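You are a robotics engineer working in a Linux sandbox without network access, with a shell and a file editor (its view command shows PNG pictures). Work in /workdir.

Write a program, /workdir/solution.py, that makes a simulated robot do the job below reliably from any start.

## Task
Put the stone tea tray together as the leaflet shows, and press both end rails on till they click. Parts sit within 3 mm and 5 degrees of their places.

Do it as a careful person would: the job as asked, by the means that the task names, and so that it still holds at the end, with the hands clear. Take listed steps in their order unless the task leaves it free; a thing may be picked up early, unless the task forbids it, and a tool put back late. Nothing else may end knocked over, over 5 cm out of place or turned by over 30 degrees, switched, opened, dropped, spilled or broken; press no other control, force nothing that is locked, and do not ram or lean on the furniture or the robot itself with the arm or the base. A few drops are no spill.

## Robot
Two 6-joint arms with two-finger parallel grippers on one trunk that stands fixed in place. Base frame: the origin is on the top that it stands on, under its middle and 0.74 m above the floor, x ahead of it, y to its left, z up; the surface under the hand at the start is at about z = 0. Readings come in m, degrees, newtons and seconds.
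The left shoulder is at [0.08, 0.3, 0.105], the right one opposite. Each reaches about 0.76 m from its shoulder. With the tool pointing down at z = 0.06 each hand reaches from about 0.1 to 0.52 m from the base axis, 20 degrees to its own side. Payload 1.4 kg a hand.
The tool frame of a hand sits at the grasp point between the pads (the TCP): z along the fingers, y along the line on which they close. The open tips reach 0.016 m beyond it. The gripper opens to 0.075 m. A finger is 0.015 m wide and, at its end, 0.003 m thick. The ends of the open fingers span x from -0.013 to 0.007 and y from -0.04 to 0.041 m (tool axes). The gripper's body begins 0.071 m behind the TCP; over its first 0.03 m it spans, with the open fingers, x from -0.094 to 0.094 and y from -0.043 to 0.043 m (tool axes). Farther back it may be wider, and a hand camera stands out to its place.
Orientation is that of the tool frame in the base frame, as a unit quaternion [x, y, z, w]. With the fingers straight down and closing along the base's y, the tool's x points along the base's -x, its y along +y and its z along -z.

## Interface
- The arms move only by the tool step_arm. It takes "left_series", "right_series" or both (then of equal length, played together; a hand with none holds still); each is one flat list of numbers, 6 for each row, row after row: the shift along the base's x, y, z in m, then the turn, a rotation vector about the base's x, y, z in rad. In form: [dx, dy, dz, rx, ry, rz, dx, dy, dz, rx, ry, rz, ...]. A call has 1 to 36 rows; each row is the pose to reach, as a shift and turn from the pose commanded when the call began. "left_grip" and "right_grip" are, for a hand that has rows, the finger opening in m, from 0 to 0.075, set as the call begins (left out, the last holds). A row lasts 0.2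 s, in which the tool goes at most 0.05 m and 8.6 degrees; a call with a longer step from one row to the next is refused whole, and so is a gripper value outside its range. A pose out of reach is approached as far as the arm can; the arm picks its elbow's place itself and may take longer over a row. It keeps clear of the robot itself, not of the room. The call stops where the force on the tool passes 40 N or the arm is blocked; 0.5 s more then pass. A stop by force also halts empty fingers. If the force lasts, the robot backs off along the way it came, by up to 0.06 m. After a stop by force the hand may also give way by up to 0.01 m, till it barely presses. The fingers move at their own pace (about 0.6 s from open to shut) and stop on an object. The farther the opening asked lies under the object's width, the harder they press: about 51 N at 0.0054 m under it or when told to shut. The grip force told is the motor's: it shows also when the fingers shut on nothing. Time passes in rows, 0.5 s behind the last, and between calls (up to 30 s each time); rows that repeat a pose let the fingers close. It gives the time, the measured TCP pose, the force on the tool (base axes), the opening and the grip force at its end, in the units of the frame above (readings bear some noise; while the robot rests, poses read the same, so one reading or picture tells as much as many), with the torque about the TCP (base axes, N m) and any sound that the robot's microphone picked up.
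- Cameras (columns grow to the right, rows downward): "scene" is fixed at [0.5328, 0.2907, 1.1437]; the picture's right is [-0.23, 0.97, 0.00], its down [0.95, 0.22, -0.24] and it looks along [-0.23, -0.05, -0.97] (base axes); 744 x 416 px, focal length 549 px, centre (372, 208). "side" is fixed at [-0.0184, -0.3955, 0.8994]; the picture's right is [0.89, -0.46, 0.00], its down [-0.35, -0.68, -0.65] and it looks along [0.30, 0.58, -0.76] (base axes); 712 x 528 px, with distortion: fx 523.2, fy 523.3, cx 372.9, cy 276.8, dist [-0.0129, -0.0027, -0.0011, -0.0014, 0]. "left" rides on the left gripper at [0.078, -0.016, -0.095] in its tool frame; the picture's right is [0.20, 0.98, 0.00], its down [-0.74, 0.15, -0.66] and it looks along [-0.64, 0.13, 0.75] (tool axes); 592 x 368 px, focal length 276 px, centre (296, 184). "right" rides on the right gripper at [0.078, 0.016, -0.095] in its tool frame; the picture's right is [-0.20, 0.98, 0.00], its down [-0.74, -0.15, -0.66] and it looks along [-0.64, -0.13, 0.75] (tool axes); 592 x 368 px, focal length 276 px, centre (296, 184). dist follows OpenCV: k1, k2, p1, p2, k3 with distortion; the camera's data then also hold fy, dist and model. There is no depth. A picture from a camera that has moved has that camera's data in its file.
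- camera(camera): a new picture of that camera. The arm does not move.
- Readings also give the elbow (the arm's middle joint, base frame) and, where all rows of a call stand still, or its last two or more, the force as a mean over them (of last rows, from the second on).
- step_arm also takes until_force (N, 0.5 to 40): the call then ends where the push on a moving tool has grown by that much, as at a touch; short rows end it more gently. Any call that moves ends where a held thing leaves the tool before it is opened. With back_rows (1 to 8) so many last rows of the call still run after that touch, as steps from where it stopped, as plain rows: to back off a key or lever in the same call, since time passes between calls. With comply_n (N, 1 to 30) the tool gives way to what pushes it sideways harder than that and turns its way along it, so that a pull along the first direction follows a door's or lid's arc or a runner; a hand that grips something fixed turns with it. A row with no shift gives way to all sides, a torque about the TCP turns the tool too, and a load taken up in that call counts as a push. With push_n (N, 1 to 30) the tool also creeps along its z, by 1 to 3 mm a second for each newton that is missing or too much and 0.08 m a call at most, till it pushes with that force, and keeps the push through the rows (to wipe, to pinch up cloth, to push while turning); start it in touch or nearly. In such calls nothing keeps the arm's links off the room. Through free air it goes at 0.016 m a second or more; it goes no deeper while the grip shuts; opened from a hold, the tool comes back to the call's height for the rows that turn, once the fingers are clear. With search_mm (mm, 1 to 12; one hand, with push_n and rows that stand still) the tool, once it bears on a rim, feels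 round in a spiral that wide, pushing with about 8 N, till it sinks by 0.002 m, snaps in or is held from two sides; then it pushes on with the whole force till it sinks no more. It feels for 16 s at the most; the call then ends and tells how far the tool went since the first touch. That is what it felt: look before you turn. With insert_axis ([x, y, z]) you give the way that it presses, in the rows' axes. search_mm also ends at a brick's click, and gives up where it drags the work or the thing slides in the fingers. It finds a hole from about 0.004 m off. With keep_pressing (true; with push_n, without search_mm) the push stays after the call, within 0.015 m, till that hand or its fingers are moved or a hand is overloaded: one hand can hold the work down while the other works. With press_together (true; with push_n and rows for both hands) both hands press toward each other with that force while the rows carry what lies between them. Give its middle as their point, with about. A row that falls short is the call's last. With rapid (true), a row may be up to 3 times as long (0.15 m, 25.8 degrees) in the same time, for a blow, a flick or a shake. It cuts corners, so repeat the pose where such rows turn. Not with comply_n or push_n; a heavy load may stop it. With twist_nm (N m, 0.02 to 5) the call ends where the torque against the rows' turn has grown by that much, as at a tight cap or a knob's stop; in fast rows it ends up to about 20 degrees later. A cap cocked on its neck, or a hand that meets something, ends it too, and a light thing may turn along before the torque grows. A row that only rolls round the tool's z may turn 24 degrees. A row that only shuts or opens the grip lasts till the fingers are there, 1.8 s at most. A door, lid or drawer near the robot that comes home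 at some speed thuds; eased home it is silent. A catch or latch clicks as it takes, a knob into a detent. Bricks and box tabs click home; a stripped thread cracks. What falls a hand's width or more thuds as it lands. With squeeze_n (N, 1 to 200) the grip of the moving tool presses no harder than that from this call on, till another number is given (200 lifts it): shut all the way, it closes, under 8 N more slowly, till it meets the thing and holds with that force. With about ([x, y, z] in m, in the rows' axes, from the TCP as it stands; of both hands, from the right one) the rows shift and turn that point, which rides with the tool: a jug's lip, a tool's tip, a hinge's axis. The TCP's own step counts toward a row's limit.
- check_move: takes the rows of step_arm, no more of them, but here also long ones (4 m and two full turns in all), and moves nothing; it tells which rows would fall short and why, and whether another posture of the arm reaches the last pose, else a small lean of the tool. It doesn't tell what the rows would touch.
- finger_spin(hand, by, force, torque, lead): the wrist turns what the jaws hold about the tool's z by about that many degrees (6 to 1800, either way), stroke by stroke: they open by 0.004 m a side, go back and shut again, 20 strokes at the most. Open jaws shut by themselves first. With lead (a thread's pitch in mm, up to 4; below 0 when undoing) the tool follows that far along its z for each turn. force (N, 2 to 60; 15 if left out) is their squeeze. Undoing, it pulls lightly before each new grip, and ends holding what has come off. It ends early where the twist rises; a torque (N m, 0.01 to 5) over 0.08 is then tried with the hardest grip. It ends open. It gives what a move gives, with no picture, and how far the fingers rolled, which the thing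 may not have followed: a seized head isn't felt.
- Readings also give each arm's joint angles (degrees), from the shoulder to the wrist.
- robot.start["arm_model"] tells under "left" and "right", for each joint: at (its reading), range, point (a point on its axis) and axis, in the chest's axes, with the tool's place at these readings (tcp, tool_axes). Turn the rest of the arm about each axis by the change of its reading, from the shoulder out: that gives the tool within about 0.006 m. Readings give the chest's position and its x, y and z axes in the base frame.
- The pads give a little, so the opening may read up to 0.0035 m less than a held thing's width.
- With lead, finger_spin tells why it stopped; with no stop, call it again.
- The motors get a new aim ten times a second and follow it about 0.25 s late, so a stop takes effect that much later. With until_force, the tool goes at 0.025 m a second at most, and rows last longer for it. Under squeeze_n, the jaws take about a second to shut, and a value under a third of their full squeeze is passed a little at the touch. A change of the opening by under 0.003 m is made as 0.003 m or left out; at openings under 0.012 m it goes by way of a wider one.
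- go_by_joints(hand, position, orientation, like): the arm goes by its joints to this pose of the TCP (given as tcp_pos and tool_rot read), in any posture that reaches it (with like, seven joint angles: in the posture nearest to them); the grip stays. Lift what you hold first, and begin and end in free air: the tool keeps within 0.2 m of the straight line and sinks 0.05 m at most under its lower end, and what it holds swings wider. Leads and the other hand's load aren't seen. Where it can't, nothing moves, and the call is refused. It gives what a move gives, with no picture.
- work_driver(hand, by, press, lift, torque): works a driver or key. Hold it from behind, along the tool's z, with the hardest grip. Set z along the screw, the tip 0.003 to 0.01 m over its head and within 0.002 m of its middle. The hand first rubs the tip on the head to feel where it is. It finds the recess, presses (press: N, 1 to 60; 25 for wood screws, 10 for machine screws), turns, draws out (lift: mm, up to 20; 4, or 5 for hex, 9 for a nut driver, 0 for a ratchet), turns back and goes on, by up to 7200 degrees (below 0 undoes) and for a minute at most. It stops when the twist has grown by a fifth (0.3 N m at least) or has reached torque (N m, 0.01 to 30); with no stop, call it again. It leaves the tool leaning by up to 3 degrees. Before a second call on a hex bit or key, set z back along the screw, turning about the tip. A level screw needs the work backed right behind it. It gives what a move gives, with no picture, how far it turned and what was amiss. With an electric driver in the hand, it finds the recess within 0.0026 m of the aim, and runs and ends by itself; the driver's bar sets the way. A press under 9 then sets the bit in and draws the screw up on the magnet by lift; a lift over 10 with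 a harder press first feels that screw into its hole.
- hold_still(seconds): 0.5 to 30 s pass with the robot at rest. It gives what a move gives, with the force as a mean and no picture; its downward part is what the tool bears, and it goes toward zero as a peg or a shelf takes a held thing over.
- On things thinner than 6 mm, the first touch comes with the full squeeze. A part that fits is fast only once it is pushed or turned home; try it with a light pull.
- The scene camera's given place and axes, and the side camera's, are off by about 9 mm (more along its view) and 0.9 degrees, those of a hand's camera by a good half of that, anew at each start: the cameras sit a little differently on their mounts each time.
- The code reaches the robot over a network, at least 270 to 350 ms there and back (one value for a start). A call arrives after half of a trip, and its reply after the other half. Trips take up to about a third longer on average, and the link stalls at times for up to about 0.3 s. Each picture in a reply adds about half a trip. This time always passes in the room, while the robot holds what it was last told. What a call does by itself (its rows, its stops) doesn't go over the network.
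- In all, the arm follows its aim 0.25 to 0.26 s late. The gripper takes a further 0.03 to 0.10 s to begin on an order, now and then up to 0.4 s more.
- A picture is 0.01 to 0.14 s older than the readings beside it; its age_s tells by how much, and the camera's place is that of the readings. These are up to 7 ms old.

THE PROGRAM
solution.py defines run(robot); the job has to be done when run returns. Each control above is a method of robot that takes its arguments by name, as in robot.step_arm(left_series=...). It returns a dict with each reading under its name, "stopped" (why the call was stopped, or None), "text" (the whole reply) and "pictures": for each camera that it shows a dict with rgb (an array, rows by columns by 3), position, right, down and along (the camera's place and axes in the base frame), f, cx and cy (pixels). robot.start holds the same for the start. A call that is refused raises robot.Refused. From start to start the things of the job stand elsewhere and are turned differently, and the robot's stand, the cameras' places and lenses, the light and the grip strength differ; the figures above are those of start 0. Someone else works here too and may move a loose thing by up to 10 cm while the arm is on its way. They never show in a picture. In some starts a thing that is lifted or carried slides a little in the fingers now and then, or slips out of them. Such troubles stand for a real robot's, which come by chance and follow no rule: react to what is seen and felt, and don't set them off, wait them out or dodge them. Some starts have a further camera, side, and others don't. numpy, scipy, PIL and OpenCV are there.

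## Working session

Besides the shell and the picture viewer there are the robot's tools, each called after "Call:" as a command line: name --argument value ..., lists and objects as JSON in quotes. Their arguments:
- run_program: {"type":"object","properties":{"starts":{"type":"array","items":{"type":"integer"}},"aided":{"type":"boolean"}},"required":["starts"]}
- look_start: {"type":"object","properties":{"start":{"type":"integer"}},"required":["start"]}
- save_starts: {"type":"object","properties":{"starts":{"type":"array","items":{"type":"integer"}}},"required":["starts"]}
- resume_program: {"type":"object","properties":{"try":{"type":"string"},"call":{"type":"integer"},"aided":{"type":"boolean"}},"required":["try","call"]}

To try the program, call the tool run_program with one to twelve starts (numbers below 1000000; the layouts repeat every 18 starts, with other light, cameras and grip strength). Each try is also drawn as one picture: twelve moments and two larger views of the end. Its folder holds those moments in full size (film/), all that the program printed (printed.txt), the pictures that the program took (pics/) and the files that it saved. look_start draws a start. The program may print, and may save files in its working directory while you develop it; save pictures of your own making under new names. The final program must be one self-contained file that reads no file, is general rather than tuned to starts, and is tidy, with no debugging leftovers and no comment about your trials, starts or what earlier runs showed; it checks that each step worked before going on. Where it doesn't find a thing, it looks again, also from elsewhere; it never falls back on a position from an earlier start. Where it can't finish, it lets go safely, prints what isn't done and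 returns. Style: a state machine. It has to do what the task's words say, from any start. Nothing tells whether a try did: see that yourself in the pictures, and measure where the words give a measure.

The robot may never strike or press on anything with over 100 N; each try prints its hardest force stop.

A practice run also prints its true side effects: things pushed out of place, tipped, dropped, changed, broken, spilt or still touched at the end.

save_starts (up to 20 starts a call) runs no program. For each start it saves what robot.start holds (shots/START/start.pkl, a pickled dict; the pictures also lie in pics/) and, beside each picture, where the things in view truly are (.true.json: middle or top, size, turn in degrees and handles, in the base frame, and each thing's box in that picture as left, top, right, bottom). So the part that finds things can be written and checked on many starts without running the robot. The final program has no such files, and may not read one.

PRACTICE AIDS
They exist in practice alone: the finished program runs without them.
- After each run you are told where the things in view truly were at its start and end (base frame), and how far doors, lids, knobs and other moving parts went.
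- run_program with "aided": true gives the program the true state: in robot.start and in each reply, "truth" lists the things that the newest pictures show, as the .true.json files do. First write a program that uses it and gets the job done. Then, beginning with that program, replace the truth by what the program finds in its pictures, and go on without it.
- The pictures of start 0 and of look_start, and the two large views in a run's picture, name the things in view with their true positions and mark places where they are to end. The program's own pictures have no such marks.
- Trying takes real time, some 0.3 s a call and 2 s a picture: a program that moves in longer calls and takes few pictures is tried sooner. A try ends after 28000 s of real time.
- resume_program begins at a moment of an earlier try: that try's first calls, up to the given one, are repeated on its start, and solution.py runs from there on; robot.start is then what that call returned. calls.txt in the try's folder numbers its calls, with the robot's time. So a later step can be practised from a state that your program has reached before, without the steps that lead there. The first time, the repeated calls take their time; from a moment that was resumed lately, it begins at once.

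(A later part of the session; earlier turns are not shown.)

View /workdir/viz/ends051.png

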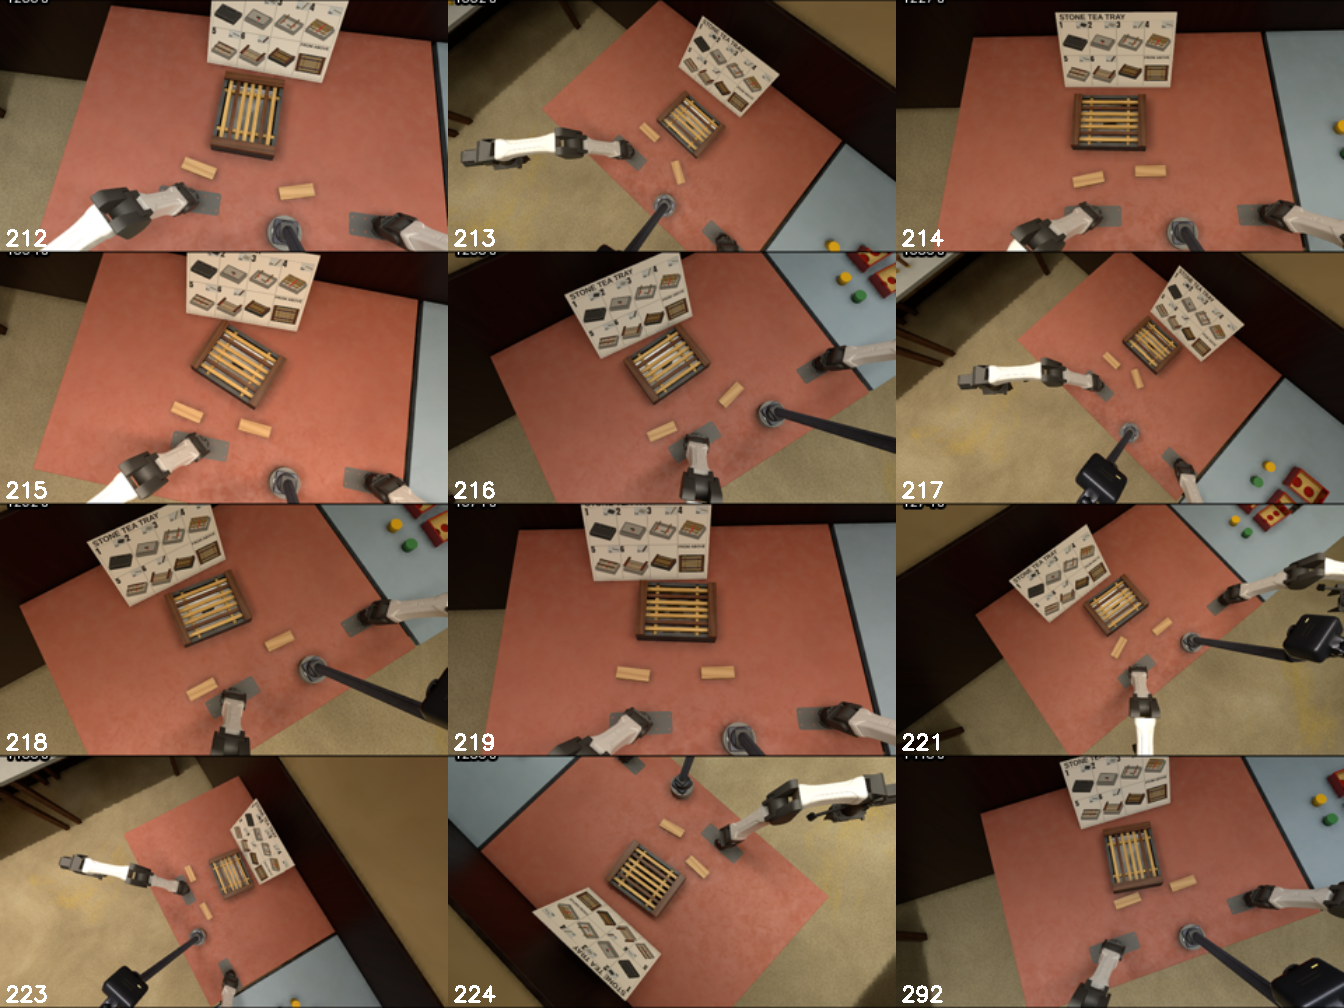

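Call:
run_program --starts '[225,226,227,228,229,258,310,328]'

```text
start 225: the program ran to its end; ended at 1543 s after 627 calls; force stops 0; side effects: none; picture: runs/052_start225/film.png
truly, at the start (base frame, m): stone tea tray middle [0.341, 0.223, 0.027], turned -108.0 degrees; drip pan middle [0.33, 0.49, 0.01], turned 0.0 degrees; notched bearer middle [0.295, 0.651, 0.01], turned -77.0 degrees; notched bearer middle [0.347, 0.736, 0.01], turned -73.0 degrees; pale slat middle [0.345, 0.007, 0.007], turned 0.0 degrees; dark slat middle [0.309, -0.091, 0.007], turned 2.0 degrees; pale slat middle [0.32, 0.04, 0.007], turned 0.0 degrees; pale slat middle [0.316, -0.28, 0.007], turned -9.0 degrees; pale slat middle [0.345, -0.04, 0.007], turned -7.0 degrees; dark slat middle [0.359, -0.139, 0.007], turned -4.0 degrees; pale slat middle [0.344, -0.204, 0.007], turned 10.0 degrees; end rail middle [0.154, 0.341, 0.015], turned -5.0 degrees; end rail middle [0.143, 0.072, 0.015], turned 5.0 degrees; tea tray leaflet middle [0.63, 0.231, 0.133], turned -97.0 degrees; rail block middle [0.154, 0.341, 0.007], turned -95.0 degrees; yellow tea caddy middle [0.32, -0.62, 0.017], turned -90.0 degrees
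truly, at the end (base frame, m): stone tea tray middle [0.341, 0.223, 0.027], turned -108.0 degrees; drip pan middle [0.34, 0.223, 0.018], turned 72.0 degrees; notched bearer middle [0.361, 0.29, 0.04], turned -107.0 degrees; notched bearer middle [0.319, 0.156, 0.04], turned -107.0 degrees; pale slat middle [0.364, 0.217, 0.048], turned 73.0 degrees; dark slat middle [0.388, 0.208, 0.048], turned 72.0 degrees; pale slat middle [0.412, 0.201, 0.048], turned 73.0 degrees; pale slat middle [0.269, 0.247, 0.048], turned -107.0 degrees; pale slat middle [0.34, 0.222, 0.048], turned 73.0 degrees; dark slat middle [0.293, 0.239, 0.048], turned -107.0 degrees; pale slat middle [0.316, 0.23, 0.048], turned -107.0 degrees; end rail middle [0.377, 0.338, 0.055], turned -108.0 degrees; end rail middle [0.304, 0.109, 0.055], turned 72.0 degrees
Setback: the left arm was stopped: stopped in row 4 (left hand): the held thing left the tool; the commanded pose is now the measured one.
Setback: the right arm was stopped: stopped in row 6 (right hand): the held thing left the tool; the commanded pose is now the measured one.
Setback: the left arm can't reach there.
Setback: the end rail stays 11 mm above its seat.
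Setback: the end rail stays 9 mm above its seat.
The tea tray is put together.

start 226: the program ran to its end; ended at 1166 s after 458 calls; force stops 0; side effects: none; picture: runs/052_start226/film.png
truly, at the start (base frame, m): stone tea tray middle [0.414, 0.157, 0.027], turned 86.0 degrees; drip pan middle [0.377, 0.429, 0.01], turned 4.0 degrees; notched bearer middle [0.383, 0.577, 0.01], turned 92.0 degrees; notched bearer middle [0.436, 0.685, 0.01], turned -42.0 degrees; pale slat middle [0.392, -0.061, 0.007], turned -4.0 degrees; dark slat middle [0.356, -0.137, 0.007], turned -4.0 degrees; pale slat middle [0.362, -0.016, 0.007], turned 4.0 degrees; pale slat middle [0.502, -0.32, 0.007], turned -167.0 degrees; pale slat middle [0.386, -0.098, 0.007], turned 0.0 degrees; dark slat middle [0.399, -0.177, 0.007], turned 2.0 degrees; pale slat middle [0.348, -0.243, 0.007], turned -4.0 degrees; end rail middle [0.27, 0.202, 0.012], turned -179.0 degrees; end rail middle [0.166, 0.068, 0.015], turned -18.0 degrees; rail block middle [0.215, 0.295, 0.007], turned -90.0 degrees; tea tray leaflet middle [0.678, 0.113, 0.133], turned -94.0 degrees; rail block middle [0.166, 0.068, 0.007], turned -108.0 degrees
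truly, at the end (base frame, m): stone tea tray middle [0.414, 0.157, 0.027], turned 86.0 degrees; drip pan middle [0.415, 0.157, 0.018], turned -93.0 degrees; notched bearer middle [0.418, 0.227, 0.04], turned 87.0 degrees; notched bearer middle [0.409, 0.087, 0.04], turned -93.0 degrees; pale slat middle [0.438, 0.156, 0.048], turned -93.0 degrees; dark slat middle [0.463, 0.155, 0.048], turned -93.0 degrees; pale slat middle [0.488, 0.153, 0.048], turned 87.0 degrees; pale slat middle [0.339, 0.162, 0.048], turned -93.0 degrees; pale slat middle [0.414, 0.157, 0.048], turned -93.0 degrees; dark slat middle [0.363, 0.161, 0.048], turned 87.0 degrees; pale slat middle [0.389, 0.159, 0.048], turned 87.0 degrees; end rail middle [0.421, 0.277, 0.055], turned -94.0 degrees; end rail middle [0.407, 0.037, 0.055], turned 86.0 degrees
The tea tray is put together.

start 227: the program ran to its end; ended at 1412 s after 580 calls; force stops 0; side effects: none; picture: runs/052_start227/film.png
truly, at the start (base frame, m): stone tea tray middle [0.414, 0.16, 0.027], turned -91.0 degrees; drip pan middle [0.437, 0.476, 0.01], turned -89.0 degrees; notched bearer middle [0.358, 0.709, 0.01], turned 114.0 degrees; notched bearer middle [0.414, 0.633, 0.01], turned 90.0 degrees; pale slat middle [0.317, -0.031, 0.007], turned 14.0 degrees; dark slat middle [0.331, -0.313, 0.007], turned -2.0 degrees; pale slat middle [0.409, -0.18, 0.007], turned 0.0 degrees; pale slat middle [0.368, -0.271, 0.007], turned -3.0 degrees; pale slat middle [0.434, -0.122, 0.007], turned 1.0 degrees; dark slat middle [0.38, -0.39, 0.007], turned -12.0 degrees; pale slat middle [0.377, -0.223, 0.007], turned 5.0 degrees; end rail middle [0.203, 0.357, 0.015], turned 14.0 degrees;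 end rail middle [0.151, 0.105, 0.015], turned -10.0 degrees; rail block middle [0.203, 0.357, 0.007], turned -76.0 degrees; tea tray leaflet middle [0.643, 0.171, 0.133], turned -92.0 degrees; rail block middle [0.151, 0.105, 0.007], turned -100.0 degrees
truly, at the end (base frame, m): stone tea tray middle [0.414, 0.16, 0.027], turned -91.0 degrees; drip pan middle [0.414, 0.16, 0.018], turned 89.0 degrees; notched bearer middle [0.413, 0.09, 0.04], turned 89.0 degrees; notched bearer middle [0.415, 0.23, 0.04], turned 89.0 degrees; pale slat middle [0.489, 0.159, 0.048], turned -91.0 degrees; dark slat middle [0.464, 0.159, 0.048], turned 89.0 degrees; pale slat middle [0.413, 0.161, 0.048], turned 89.0 degrees; pale slat middle [0.339, 0.161, 0.048], turned 89.0 degrees; pale slat middle [0.439, 0.16, 0.048], turned 89.0 degrees; dark slat middle [0.363, 0.16, 0.048], turned 89.0 degrees; pale slat middle [0.389, 0.161, 0.048], turned 89.0 degrees; end rail middle [0.416, 0.28, 0.055], turned -91.0 degrees; end rail middle [0.412, 0.04, 0.055], turned 89.0 degrees
Setback: the end rail stays 15 mm above its seat.
The tea tray is put together.

start 228: the program ran to its end; ended at 1248 s after 555 calls; force stops 0; side effects: none; picture: runs/052_start228/film.png
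truly, at the start (base frame, m): stone tea tray middle [0.432, 0.169, 0.027], turned -84.0 degrees; drip pan middle [0.411, 0.433, 0.01], turned 0.0 degrees; notched bearer middle [0.502, 0.568, 0.01], turned 87.0 degrees; notched bearer middle [0.47, 0.66, 0.01], turned -51.0 degrees; pale slat middle [0.418, -0.054, 0.007], turned 6.0 degrees; dark slat middle [0.445, -0.131, 0.007], turned 1.0 degrees; pale slat middle [0.385, -0.003, 0.007], turned 2.0 degrees; pale slat middle [0.248, -0.251, 0.007], turned 3.0 degrees; pale slat middle [0.386, -0.098, 0.007], turned 0.0 degrees; dark slat middle [0.287, -0.173, 0.007], turned 4.0 degrees; pale slat middle [0.256, -0.348, 0.007], turned 17.0 degrees; end rail middle [0.245, 0.279, 0.015], turned -1.0 degrees; end rail middle [0.158, 0.261, 0.012], turned 3.0 degrees; rail block middle [0.245, 0.279, 0.007], turned -91.0 degrees; tea tray leaflet middle [0.696, 0.262, 0.133], turned -90.0 degrees; rail block middle [0.215, 0.045, 0.007], turned -90.0 degrees
truly, at the end (base frame, m): stone tea tray middle [0.432, 0.169, 0.027], turned -84.0 degrees; drip pan middle [0.432, 0.169, 0.018], turned -84.0 degrees; notched bearer middle [0.439, 0.1, 0.04], turned 96.0 degrees; notched bearer middle [0.424, 0.239, 0.04], turned -84.0 degrees; pale slat middle [0.407, 0.167, 0.048], turned -84.0 degrees; dark slat middle [0.481, 0.173, 0.048], turned -84.0 degrees; pale slat middle [0.357, 0.161, 0.048], turned -84.0 degrees; pale slat middle [0.456, 0.172, 0.048], turned -84.0 degrees; pale slat middle [0.432, 0.17, 0.048], turned -84.0 degrees; dark slat middle [0.382, 0.165, 0.048], turned 96.0 degrees; pale slat middle [0.506, 0.176, 0.048], turned -84.0 degrees; end rail middle [0.419, 0.288, 0.055], turned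 96.0 degrees; end rail middle [0.445, 0.05, 0.055], turned -84.0 degrees
The tea tray is put together.

start 229: the program ran to its end; ended at 1300 s after 533 calls; force stops 0; side effects: none; picture: runs/052_start229/film.png
truly, at the start (base frame, m): stone tea tray middle [0.411, 0.151, 0.027], turned -88.0 degrees; drip pan middle [0.42, 0.417, 0.01], turned -2.0 degrees; notched bearer middle [0.442, 0.555, 0.01], turned -82.0 degrees; notched bearer middle [0.218, 0.638, 0.01], turned 74.0 degrees; pale slat middle [0.357, -0.052, 0.007], turned -6.0 degrees; dark slat middle [0.391, -0.139, 0.007], turned -2.0 degrees; pale slat middle [0.37, -0.01, 0.007], turned 0.0 degrees; pale slat middle [0.259, -0.313, 0.007], turned -19.0 degrees; pale slat middle [0.398, -0.094, 0.007], turned 0.0 degrees; dark slat middle [0.407, -0.184, 0.007], turned -6.0 degrees; pale slat middle [0.282, -0.235, 0.007], turned -4.0 degrees; end rail middle [0.228, 0.308, 0.015], turned 5.0 degrees; end rail middle [0.153, 0.058, 0.015], turned -26.0 degrees; rail block middle [0.228, 0.308, 0.007], turned -85.0 degrees; tea tray leaflet middle [0.682, 0.298, 0.133], turned -85.0 degrees; rail block middle [0.153, 0.058, 0.007], turned -116.0 degrees
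truly, at the end (base frame, m): stone tea tray middle [0.411, 0.151, 0.027], turned -88.0 degrees; drip pan middle [0.411, 0.152, 0.018], turned -88.0 degrees; notched bearer middle [0.409, 0.221, 0.04], turned -88.0 degrees; notched bearer middle [0.413, 0.081, 0.04], turned 92.0 degrees; pale slat middle [0.386, 0.151, 0.048], turned -88.0 degrees; dark slat middle [0.361, 0.151, 0.048], turned -88.0 degrees; pale slat middle [0.336, 0.149, 0.048], turned -88.0 degrees; pale slat middle [0.486, 0.154, 0.048], turned 92.0 degrees; pale slat middle [0.411, 0.151, 0.048], turned -88.0 degrees; dark slat middle [0.461, 0.153, 0.048], turned 92.0 degrees; pale slat middle [0.436, 0.152, 0.048], turned 92.0 degrees; end rail middle [0.414, 0.031, 0.055], turned 92.0 degrees; end rail middle [0.407, 0.271, 0.055], turned 92.0 degrees
Setback: the left arm was stopped: stopped in row 6 (left hand): the held thing left the tool; the commanded pose is now the measured one.
Setback: the dark slat is not under the hand.
The tea tray is put together.

start 258: the program ran to its end; ended at 847 s after 325 calls; force stops 0; side effects: none; picture: runs/052_start258/film.png
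truly, at the start (base frame, m): stone tea tray middle [0.409, -0.203, 0.027], turned 5.0 degrees; drip pan middle [0.395, 0.036, 0.01], turned -2.0 degrees; notched bearer middle [0.502, 0.263, 0.01], turned -79.0 degrees; notched bearer middle [0.338, 0.192, 0.01], turned -87.0 degrees; pale slat middle [0.423, -0.582, 0.007], turned 2.0 degrees; dark slat middle [0.371, -0.536, 0.007], turned -4.0 degrees; pale slat middle [0.355, -0.402, 0.007], turned 31.0 degrees; pale slat middle [0.47, -0.712, 0.007], turned -25.0 degrees; pale slat middle [0.386, -0.498, 0.007], turned 0.0 degrees; dark slat middle [0.148, -0.608, 0.007], turned 107.0 degrees; pale slat middle [0.343, -0.623, 0.007], turned 1.0 degrees; end rail middle [0.162, -0.115, 0.015], turned 15.0 degrees; end rail middle [0.182, -0.367, 0.015], turned -8.0 degrees; rail block middle [0.182, -0.367, 0.007], turned -98.0 degrees
truly, at the end (base frame, m): stone tea tray middle [0.373, -0.206, 0.027], turned 6.0 degrees; drip pan middle [0.396, 0.037, 0.01], turned -2.0 degrees; notched bearer middle [0.502, 0.263, 0.01], turned -79.0 degrees; notched bearer middle [0.338, 0.192, 0.01], turned -87.0 degrees; pale slat middle [0.423, -0.582, 0.007], turned 2.0 degrees; dark slat middle [0.371, -0.536, 0.007], turned -4.0 degrees; pale slat middle [0.355, -0.402, 0.007], turned 31.0 degrees; pale slat middle [0.47, -0.712, 0.007], turned -25.0 degrees; pale slat middle [0.386, -0.498, 0.007], turned 0.0 degrees; dark slat middle [0.148, -0.608, 0.007], turned 107.0 degrees; pale slat middle [0.343, -0.623, 0.007], turned 1.0 degrees; end rail middle [0.162, -0.115, 0.015], turned 15.0 degrees; end rail middle [0.182, -0.367, 0.015], turned -8.0 degrees
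Setback: the hand stays 14 mm from its place at the drip pan.
Setback: the hand stays 14 mm from its place at the drip pan.
Setback: the hand stays 15 mm from its place at the drip pan.
Setback: the hand stays 13 mm from its place at the drip pan.
Setback: the hand stays 15 mm from its place at the drip pan.
Setback: the hand stays 13 mm from its place at the drip pan.
Setback: the hand stays 13 mm from its place at the drip pan.
Setback: the drip pan is not under the hand.
Setback: the hand stays 13 mm from its place at the drip pan.
Setback: the hand stays 13 mm from its place at the drip pan.
Setback: the hand stays 14 mm from its place at the drip pan.
Setback: the hand stays 13 mm from its place at the drip pan.
Not done: drip pan, bearer, bearer, pale slat, pale slat, pale slat, pale slat, pale slat, dark slat, dark slat, end rail, end rail

start 310: the program ran to its end; ended at 1481 s after 589 calls; force stops 0; side effects: none; picture: runs/052_start310/film.png
truly, at the start (base frame, m): stone tea tray middle [0.408, 0.098, 0.027], turned -8.0 degrees; drip pan middle [0.386, 0.345, 0.01], turned 4.0 degrees; notched bearer middle [0.392, 0.468, 0.01], turned -86.0 degrees; notched bearer middle [0.328, 0.538, 0.01], turned 109.0 degrees; pale slat middle [0.397, -0.147, 0.007], turned -4.0 degrees; dark slat middle [0.366, -0.244, 0.007], turned -5.0 degrees; pale slat middle [0.399, -0.061, 0.007], turned -4.0 degrees; pale slat middle [0.397, -0.448, 0.007], turned 152.0 degrees; pale slat middle [0.392, -0.195, 0.007], turned 1.0 degrees; dark slat middle [0.443, -0.296, 0.007], turned -1.0 degrees; pale slat middle [0.451, -0.354, 0.007], turned 2.0 degrees; end rail middle [0.22, 0.189, 0.015], turned 2.0 degrees; end rail middle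 [0.145, 0.123, 0.012], turned 172.0 degrees; rail block middle [0.22, 0.189, 0.007], turned -88.0 degrees; rail block middle [0.215, -0.055, 0.007], turned -90.0 degrees; tea tray leaflet middle [0.684, 0.065, 0.133], turned -91.0 degrees
truly, at the end (base frame, m): stone tea tray middle [0.387, 0.111, 0.027], turned -9.0 degrees; drip pan middle [0.388, 0.112, 0.018], turned -9.0 degrees; notched bearer middle [0.318, 0.121, 0.04], turned 171.0 degrees; notched bearer middle [0.456, 0.101, 0.04], turned 171.0 degrees; pale slat middle [0.383, 0.087, 0.048], turned 172.0 degrees; dark slat middle [0.379, 0.062, 0.048], turned 172.0 degrees; pale slat middle [0.376, 0.037, 0.048], turned -9.0 degrees; pale slat middle [0.398, 0.185, 0.048], turned -9.0 degrees; pale slat middle [0.387, 0.111, 0.048], turned 171.0 degrees; dark slat middle [0.395, 0.161, 0.048], turned 172.0 degrees; pale slat middle [0.39, 0.136, 0.048], turned 171.0 degrees; end rail middle [0.506, 0.093, 0.055], turned -9.0 degrees; end rail middle [0.269, 0.13, 0.055], turned 171.0 degrees
Setback: the left arm was stopped: stopped in row 8 (left hand): the held thing left the tool; the commanded pose is now the measured one.
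The tea tray is put together.

start 328: the program ran to its end; ended at 1380 s after 577 calls; force stops 0; side effects: none; picture: runs/052_start328/film.png
truly, at the start (base frame, m): stone tea tray middle [0.408, 0.098, 0.027], turned -8.0 degrees; drip pan middle [0.386, 0.345, 0.01], turned 4.0 degrees; notched bearer middle [0.392, 0.468, 0.01], turned -86.0 degrees; notched bearer middle [0.328, 0.538, 0.01], turned 109.0 degrees; pale slat middle [0.397, -0.147, 0.007], turned -4.0 degrees; dark slat middle [0.366, -0.244, 0.007], turned -5.0 degrees; pale slat middle [0.399, -0.061, 0.007], turned -4.0 degrees; pale slat middle [0.397, -0.448, 0.007], turned 152.0 degrees; pale slat middle [0.392, -0.195, 0.007], turned 1.0 degrees; dark slat middle [0.443, -0.296, 0.007], turned -1.0 degrees; pale slat middle [0.451, -0.354, 0.007], turned 2.0 degrees; end rail middle [0.22, 0.189, 0.015], turned 2.0 degrees; end rail middle [0.145, 0.123, 0.012], turned 172.0 degrees; rail block middle [0.22, 0.189, 0.007], turned -88.0 degrees; rail block middle [0.215, -0.055, 0.007], turned -90.0 degrees; tea tray leaflet middle [0.684, 0.065, 0.133], turned -91.0 degrees
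truly, at the end (base frame, m): stone tea tray middle [0.388, 0.111, 0.027], turned -9.0 degrees; drip pan middle [0.388, 0.111, 0.018], turned -9.0 degrees; notched bearer middle [0.318, 0.121, 0.04], turned 171.0 degrees; notched bearer middle [0.457, 0.1, 0.04], turned 171.0 degrees; pale slat middle [0.383, 0.086, 0.048], turned 171.0 degrees; dark slat middle [0.38, 0.061, 0.048], turned 171.0 degrees; pale slat middle [0.376, 0.036, 0.048], turned -9.0 degrees; pale slat middle [0.398, 0.185, 0.048], turned -9.0 degrees; pale slat middle [0.387, 0.11, 0.048], turned 171.0 degrees; dark slat middle [0.395, 0.16, 0.048], turned 171.0 degrees; pale slat middle [0.39, 0.135, 0.048], turned 171.0 degrees; end rail middle [0.269, 0.129, 0.055], turned -9.0 degrees; end rail middle [0.506, 0.092, 0.055], turned -9.0 degrees
Setback: the dark slat is not under the hand.
The tea tray is put together.
```

```bash
cd /workdir; ls runs/052_start258/pics | grep png | sort -n | head -70 | tr '\n' ' '; echo; sed -n '70,125p' runs/052_start258/calls.txt | tr '\n' ';'; echo; for r in 222 240; do awk '$1>=70 && $1<=92' runs/050_start$r/log.txt | cut -c1-200 | head -24; done
```

```text
000_left.png 000_right.png 000_scene.png 000_side.png 008_scene.png 012_right.png 015_right.png 019_right.png 023_right.png 026_right.png 029_right.png 032_right.png 034_right.png 038_right.png 045_left.png 048_left.png 050_left.png 053_left.png 055_left.png 058_left.png 060_left.png 067_right.png 070_right.png 072_right.png 074_right.png 098_scene.png 102_right.png 104_right.png 106_right.png 108_right.png 112_right.png 114_right.png 116_right.png 118_right.png 124_scene.png 127_right.png 130_right.png 132_right.png 134_right.png 137_right.png 139_right.png 141_right.png 144_right.png 150_scene.png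 153_right.png 156_right.png 158_right.png 160_right.png 163_right.png 165_right.png 167_right.png 169_right.png 176_scene.png 180_right.png 183_right.png 185_right.png 188_right.png 190_right.png 192_right.png 194_right.png 200_scene.png 203_right.png 205_right.png 208_right.png 211_right.png 213_right.png 215_right.png 217_right.png 223_scene.png 226_right.png 
70 201.9 s step_arm;71 203.2 s step_arm;72 206.0 s step_arm;73 214.1 s step_arm;74 218.6 s step_arm;75 218.9 s camera;76 229.1 s step_arm;77 232.7 s step_arm;78 233.0 s camera;79 238.5 s step_arm;80 238.8 s camera;81 241.5 s step_arm;82 241.8 s camera;83 243.8 s step_arm;84 244.2 s camera;85 245.6 s step_arm;86 248.2 s step_arm;87 248.6 s camera;88 251.1 s step_arm;89 251.4 s camera;90 253.9 s step_arm;91 254.3 s camera;92 256.7 s step_arm;93 257.0 s camera;94 258.4 s step_arm;95 261.1 s step_arm;96 269.1 s step_arm;97 273.6 s step_arm;98 273.9 s camera;99 284.1 s step_arm;100 286.7 s step_arm;101 287.1 s camera;102 292.4 s step_arm;103 292.7 s camera;104 295.0 s step_arm;105 295.3 s camera;106 297.3 s step_arm;107 297.7 s camera;108 299.1 s step_arm;109 301.8 s step_arm;110 302.1 s camera;111 304.6 s step_arm;112 304.9 s camera;113 307.3 s step_arm;114 307.6 s camera;115 310.1 s step_arm;116 310.4 s camera;117 311.9 s step_arm;118 314.7 s step_arm;119 322.8 s step_arm;120 327.2 s step_arm;121 327.6 s camera;122 337.9 s step_arm;123 341.9 s step_arm;124 342.2 s camera;125 346.3 s step_arm;
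70 208     stone tray OK q0.94/0.9/389 [-0.2 -1.9 -0.3  0.  -0.2 -0.2] 
70 208    survey leaflet drip(402,35,0|130) pale(391,-500,0|118) pale(475,-713,154|118) pale(361,-402,29|118) pale(349,-626,0|118) pale(428,-583,3|117) bear(515,267,10|117) bear(350,194,3|117) dark(15
70 208 CHOOSE
70 208 EXAMINE
73 222     drip pan OK q0.84/0.9/110 [-2.5  0.9  1.9  0.1 -0.1 -1.1] 
73 222 PLAN_MOVE
73 222    pull? tray [ 388. -205.] lean 10 None
73 222 APPROACH
73 222    plan drip pan right cost 1.4  lean 8 off 2 roll 0 at [399.  37.   0.]
75 227     drip pan OK q0.87/0.9/81 [ 1.  -0.3 -0.8 -0.  -0.1 -0.1] 
76 229       glide [ 2.3 -1.3 -5.8] miss [0.1 1.8 3.7] dq [-0.3  0.9 -0.2 -0.2 -0.   0.1] err [ 0.14 -0.38 -0.16 -0.11  0.03 -0.03]
77 229     drip pan OK q0.86/0.9/81 [ 0.3 -0.3 -0.4 -0.   0.  -0. ] 
78 232       glide [ 0.2 -2.1 -4. ] miss [-1.3 -0.   1.7] dq [-0.2  0.4  0.2  0.1 -0.   0.1] err [ 0.09 -0.16 -0.1   0.39  0.03 -0.17]
79 232     drip pan OK q0.89/0.9/79 [ 0.2  0.2  0.   0.  -0.   0. ] 
81 236       glide [  0.3  -0.9 -29. ] miss [-1.4 -0.3 -2.6] dq [-0.  -0.6  7.8 -6.8 -0.   0.2] err [ 0.07 -0.14  0.79 -0.42  0.05 -0.15]
82 236     drip pan OK q0.84/0.9/75 [ 0.   0.  -0.3 -0.   0.   0. ] 
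83 239       glide [1.5 0.4 2.2] miss [-0.2  0.9  1. ] dq [-0.1  0.2 -0.8  0.4 -0.1  0.2] err [ 0.12 -0.1  -0.06 -0.03  0.05  0.  ]
84 239     drip pan OK q0.85/0.9/76 [ 0.1  0.1  0.   0.  -0.   0. ] 
84 239 GRASP
86 243       glide [-0. -0. 25.] miss [-1.4 -0.5 -4. ] dq [-0.   0.8 -7.2  6.4  0.   0. ] err [ 0.08  0.8  -0.55  0.62 -0.02 -0.04]
86 243 ALIGN
88 248     drip pan OK q0.86/0.9/53 [ 0.  -0.  -0.  -0.2  0.2  0.1] 
88 248     stone tray FAIL none none none [-0.  0. -0. -0. -0.  0.] 
89 248     stone tray OK q0.86/1.0/199 [ 0.2  0.  -0.3  0.1 -0.  -0. ] 
71 216     stone tray OK q0.93/-/29 [-0.  -0.4  0.  -0.2  0.1  0. ] 
71 216    recognise 0 4.28 [402.  33.  -1.   0.   0.  -2.] 6s 
71 216 PLAN_MOVE
71 216    pull? tray [ 387. -207.] lean 10 None
71 216 APPROACH
71 216    plan drip pan right cost 1.4  lean 8 off 2 roll 0 at [402.  33.  -1.]
74 233     drip pan OK q0.84/0.9/81 [-0.5  0.4 -0.3 -0.2 -0.4 -0. ] 
76 237       glide [ -0.1  -0.5 -25.6] miss [-1.8 -0.8 -0.1] dq [ 0.1 -0.4  6.6 -5.8 -0.2 -0.4] err [ 0.05 -0.22  0.38  0.12  0.05  0.13]
77 237     drip pan OK q0.81/1.0/75 [-0.2  0.4 -0.2 -0.1 -0.   0. ] 
77 237 GRASP
79 242       glide [-0. -0. 25.] miss [-1.6 -0.9 -7.9] dq [-0.   0.7 -7.   6.3  0.   0. ] err [ 0.07  0.93  0.17  0.1  -0.03 -0.04]
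79 242 ALIGN
81 246     drip pan OK q0.76/0.8/52 [-0.2 -0.1  0.  -0.1  0.1  0. ] 
81 246     stone tray FAIL none none none [ 0.  0.  0. -0.  0. -0.] 
82 246     stone tray OK q0.98/1.0/108 [ 0.2  0.  -0.2  0.  -0.   0. ] 
83 249       glide [ 2.3 -0.  -5. ] miss [-1.5  0.4 -4.6] dq [-0.4 -0.9  2.3 -3.   0.6  0.2] err [ 0.2   0.68  0.19  0.03 -0.1   0.02]
84 249     drip pan OK q0.77/0.9/52 [ 0.  0.  0. -0. -0. -0.] 
84 249     stone tray FAIL none none none [ 0. -0.  0.  0.  0.  0.] 
85 252       glide [ 1.5 -0.4  4.6] miss [-0.8  1.3 -3.2] dq [-0.2 -0.7 -0.2 -0.   0.1 -0. ] err [ 0.23  0.44  0.18 -0.15  0.07 -0.07]
86 252     drip pan OK q0.72/0.9/52 [ 0.  0. -0.  0.  0.  0.] 
86 252     stone tray FAIL none none none [ 0. -0. -0.  0.  0.  0.] 
87 254       glide [ 0.8 -1.3  3.2] miss [-1.1  0.5 -3.1] dq [-0.2 -0.4 -0.2  0.2 -0.1  0.1] err [ 0.05  0.42  0.19 -0.01  0.09 -0.16]
88 254     drip pan OK q0.72/0.8/52 q0.75/0.9/52 q0.77/0.9/52 q0.75/0.9/52 [ 0. -0. -0.  0.  0. -0.] 
88 254     stone tray FAIL none none none [ 0.  0. -0.  0. -0. -0.] 
```

View /workdir/runs/052_start258/film.png

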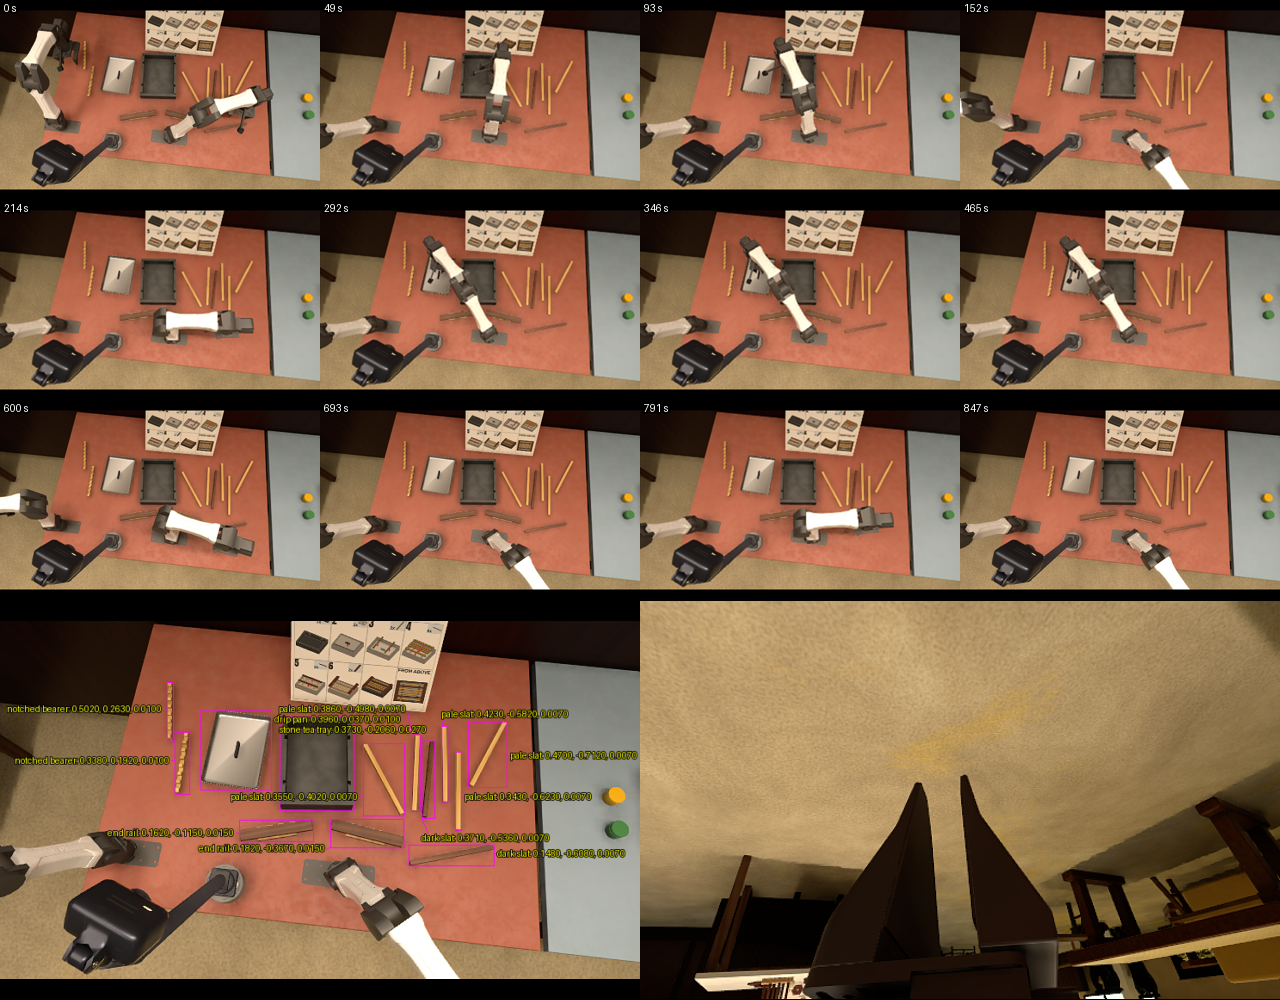

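```bash
cd /workdir; python3 - <<'E'
import cv2,numpy as np
d='/workdir/runs/052_start258/pics/'
ims=[cv2.imread(d+f'{n}_right.png') for n in ('102','104','108','118')]
cv2.imwrite('viz/p258.png',np.vstack([np.hstack(ims[:2]),np.hstack(ims[2:])]))
im=[cv2.resize(cv2.imread(d+f'{n}_right.png')[100:300,180:420],None,fx=2.6,fy=2.6,interpolation=cv2.INTER_CUBIC) for n in ('108','118','144','194')]
cv2.imwrite('viz/p258z.png',np.vstack([np.hstack(im[:2]),np.hstack(im[2:])]))
E
cat runs/052_start258/pics/118_right.json; cat runs/052_start258/pics/108_right.json
```

```text
{"position": [0.3088, 0.0339, 0.1207], "right": [0.2139, 0.9696, 0.1189], "down": [0.6401, -0.2311, 0.7327], "along": [0.7379, -0.0807, -0.6701], "f": 276.0, "cx": 296.0, "cy": 184.0, "age_s": 0.026}{"position": [0.3107, 0.0358, 0.1332], "right": [0.2204, 0.9692, 0.1095], "down": [0.6365, -0.2279, 0.7368], "along": [0.7391, -0.0927, -0.6672], "f": 276.0, "cx": 296.0, "cy": 184.0, "age_s": 0.013}
```

View /workdir/viz/p258.png

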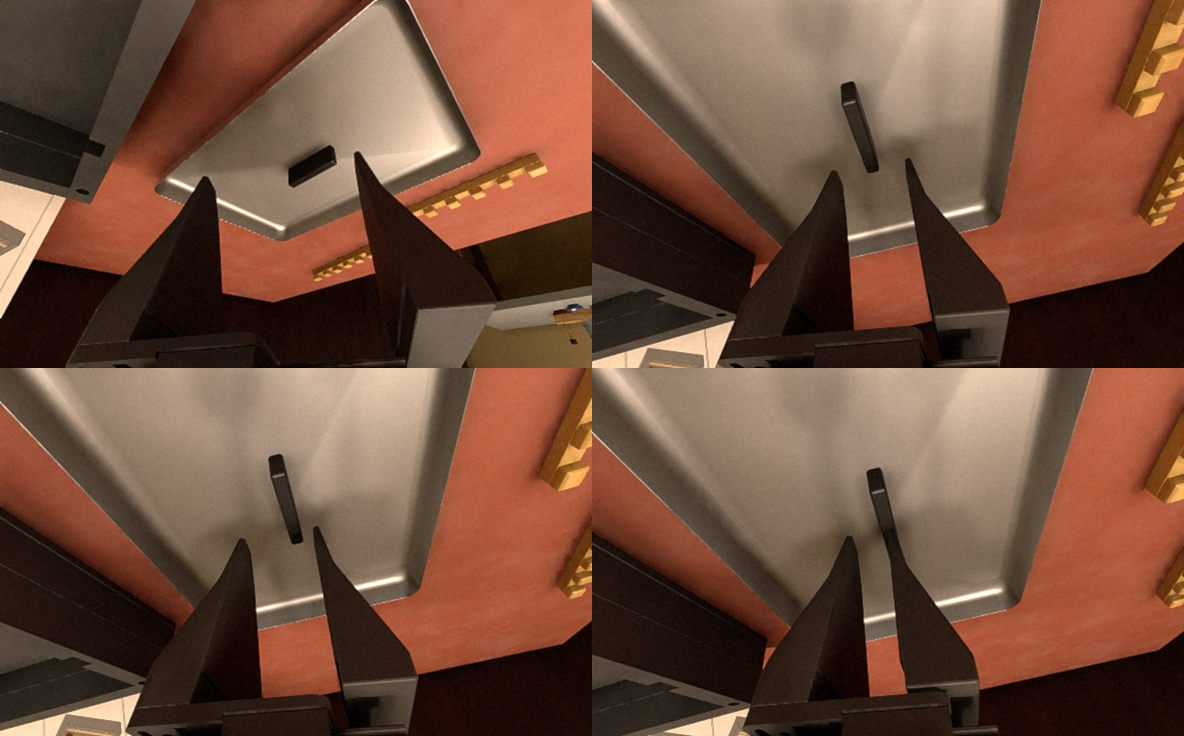

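View /workdir/viz/p258z.png

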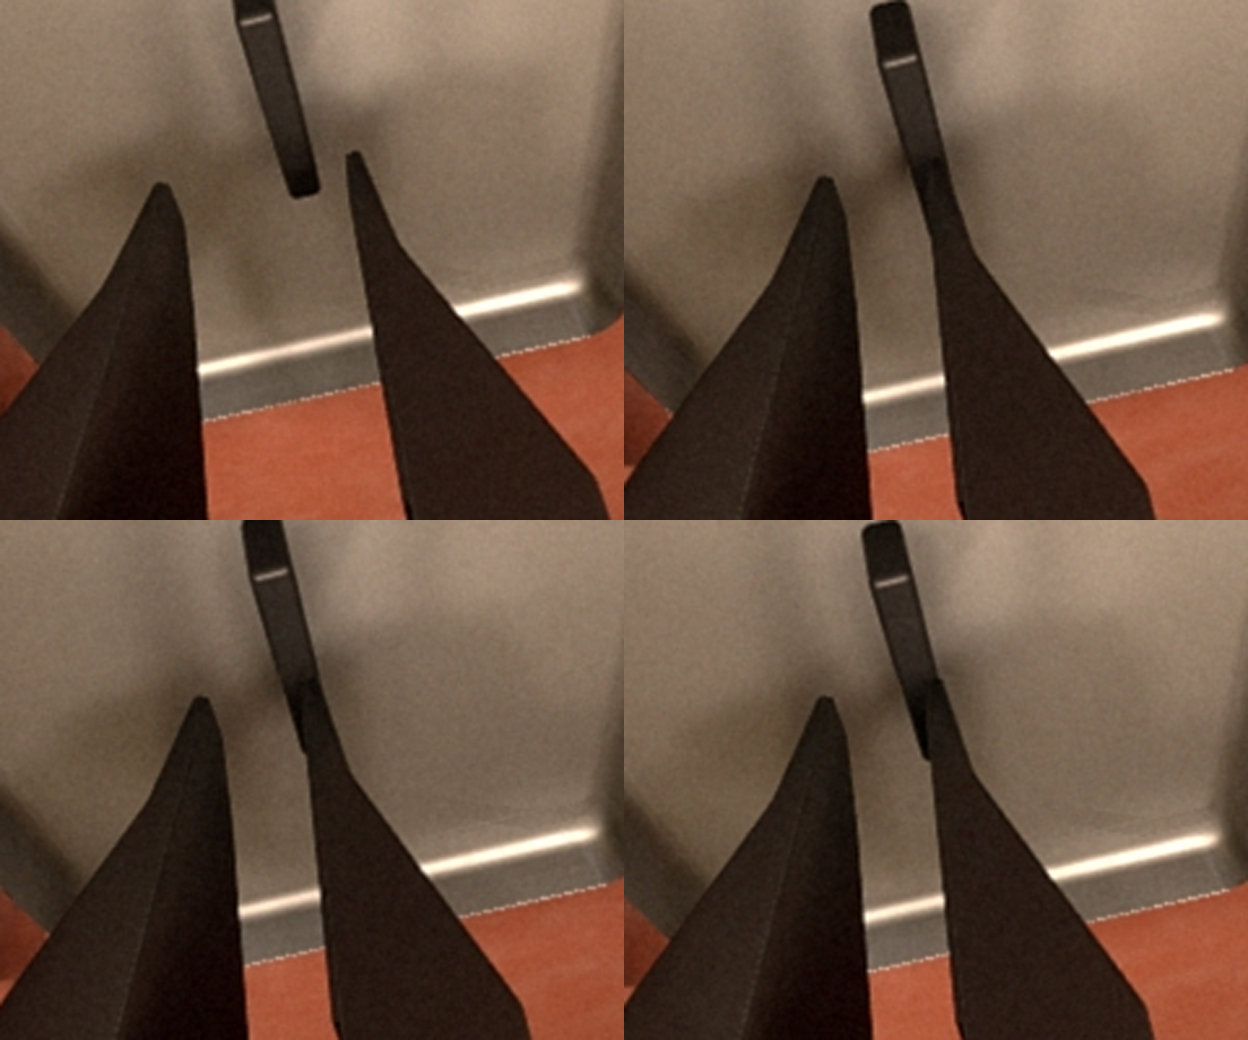

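```bash
cd /workdir; md5sum solution.py; wc -l solution.py src/*; ls runs/052_start258 | head -30
```

```text
810f14ba0508e3301ee89a69be3948b5  solution.py
  2467 solution.py
   323 src/a_geom.py
   232 src/b_shapes.py
   203 src/c_vision.py
   212 src/d_survey.py
   182 src/e_arm.py
   304 src/f_plan.py
   113 src/g_a_study.py
   228 src/g_senses.py
   670 src/h_job.py
  4934 total
calls.txt
film
film.png
pics
printed.txt
solution.py
```

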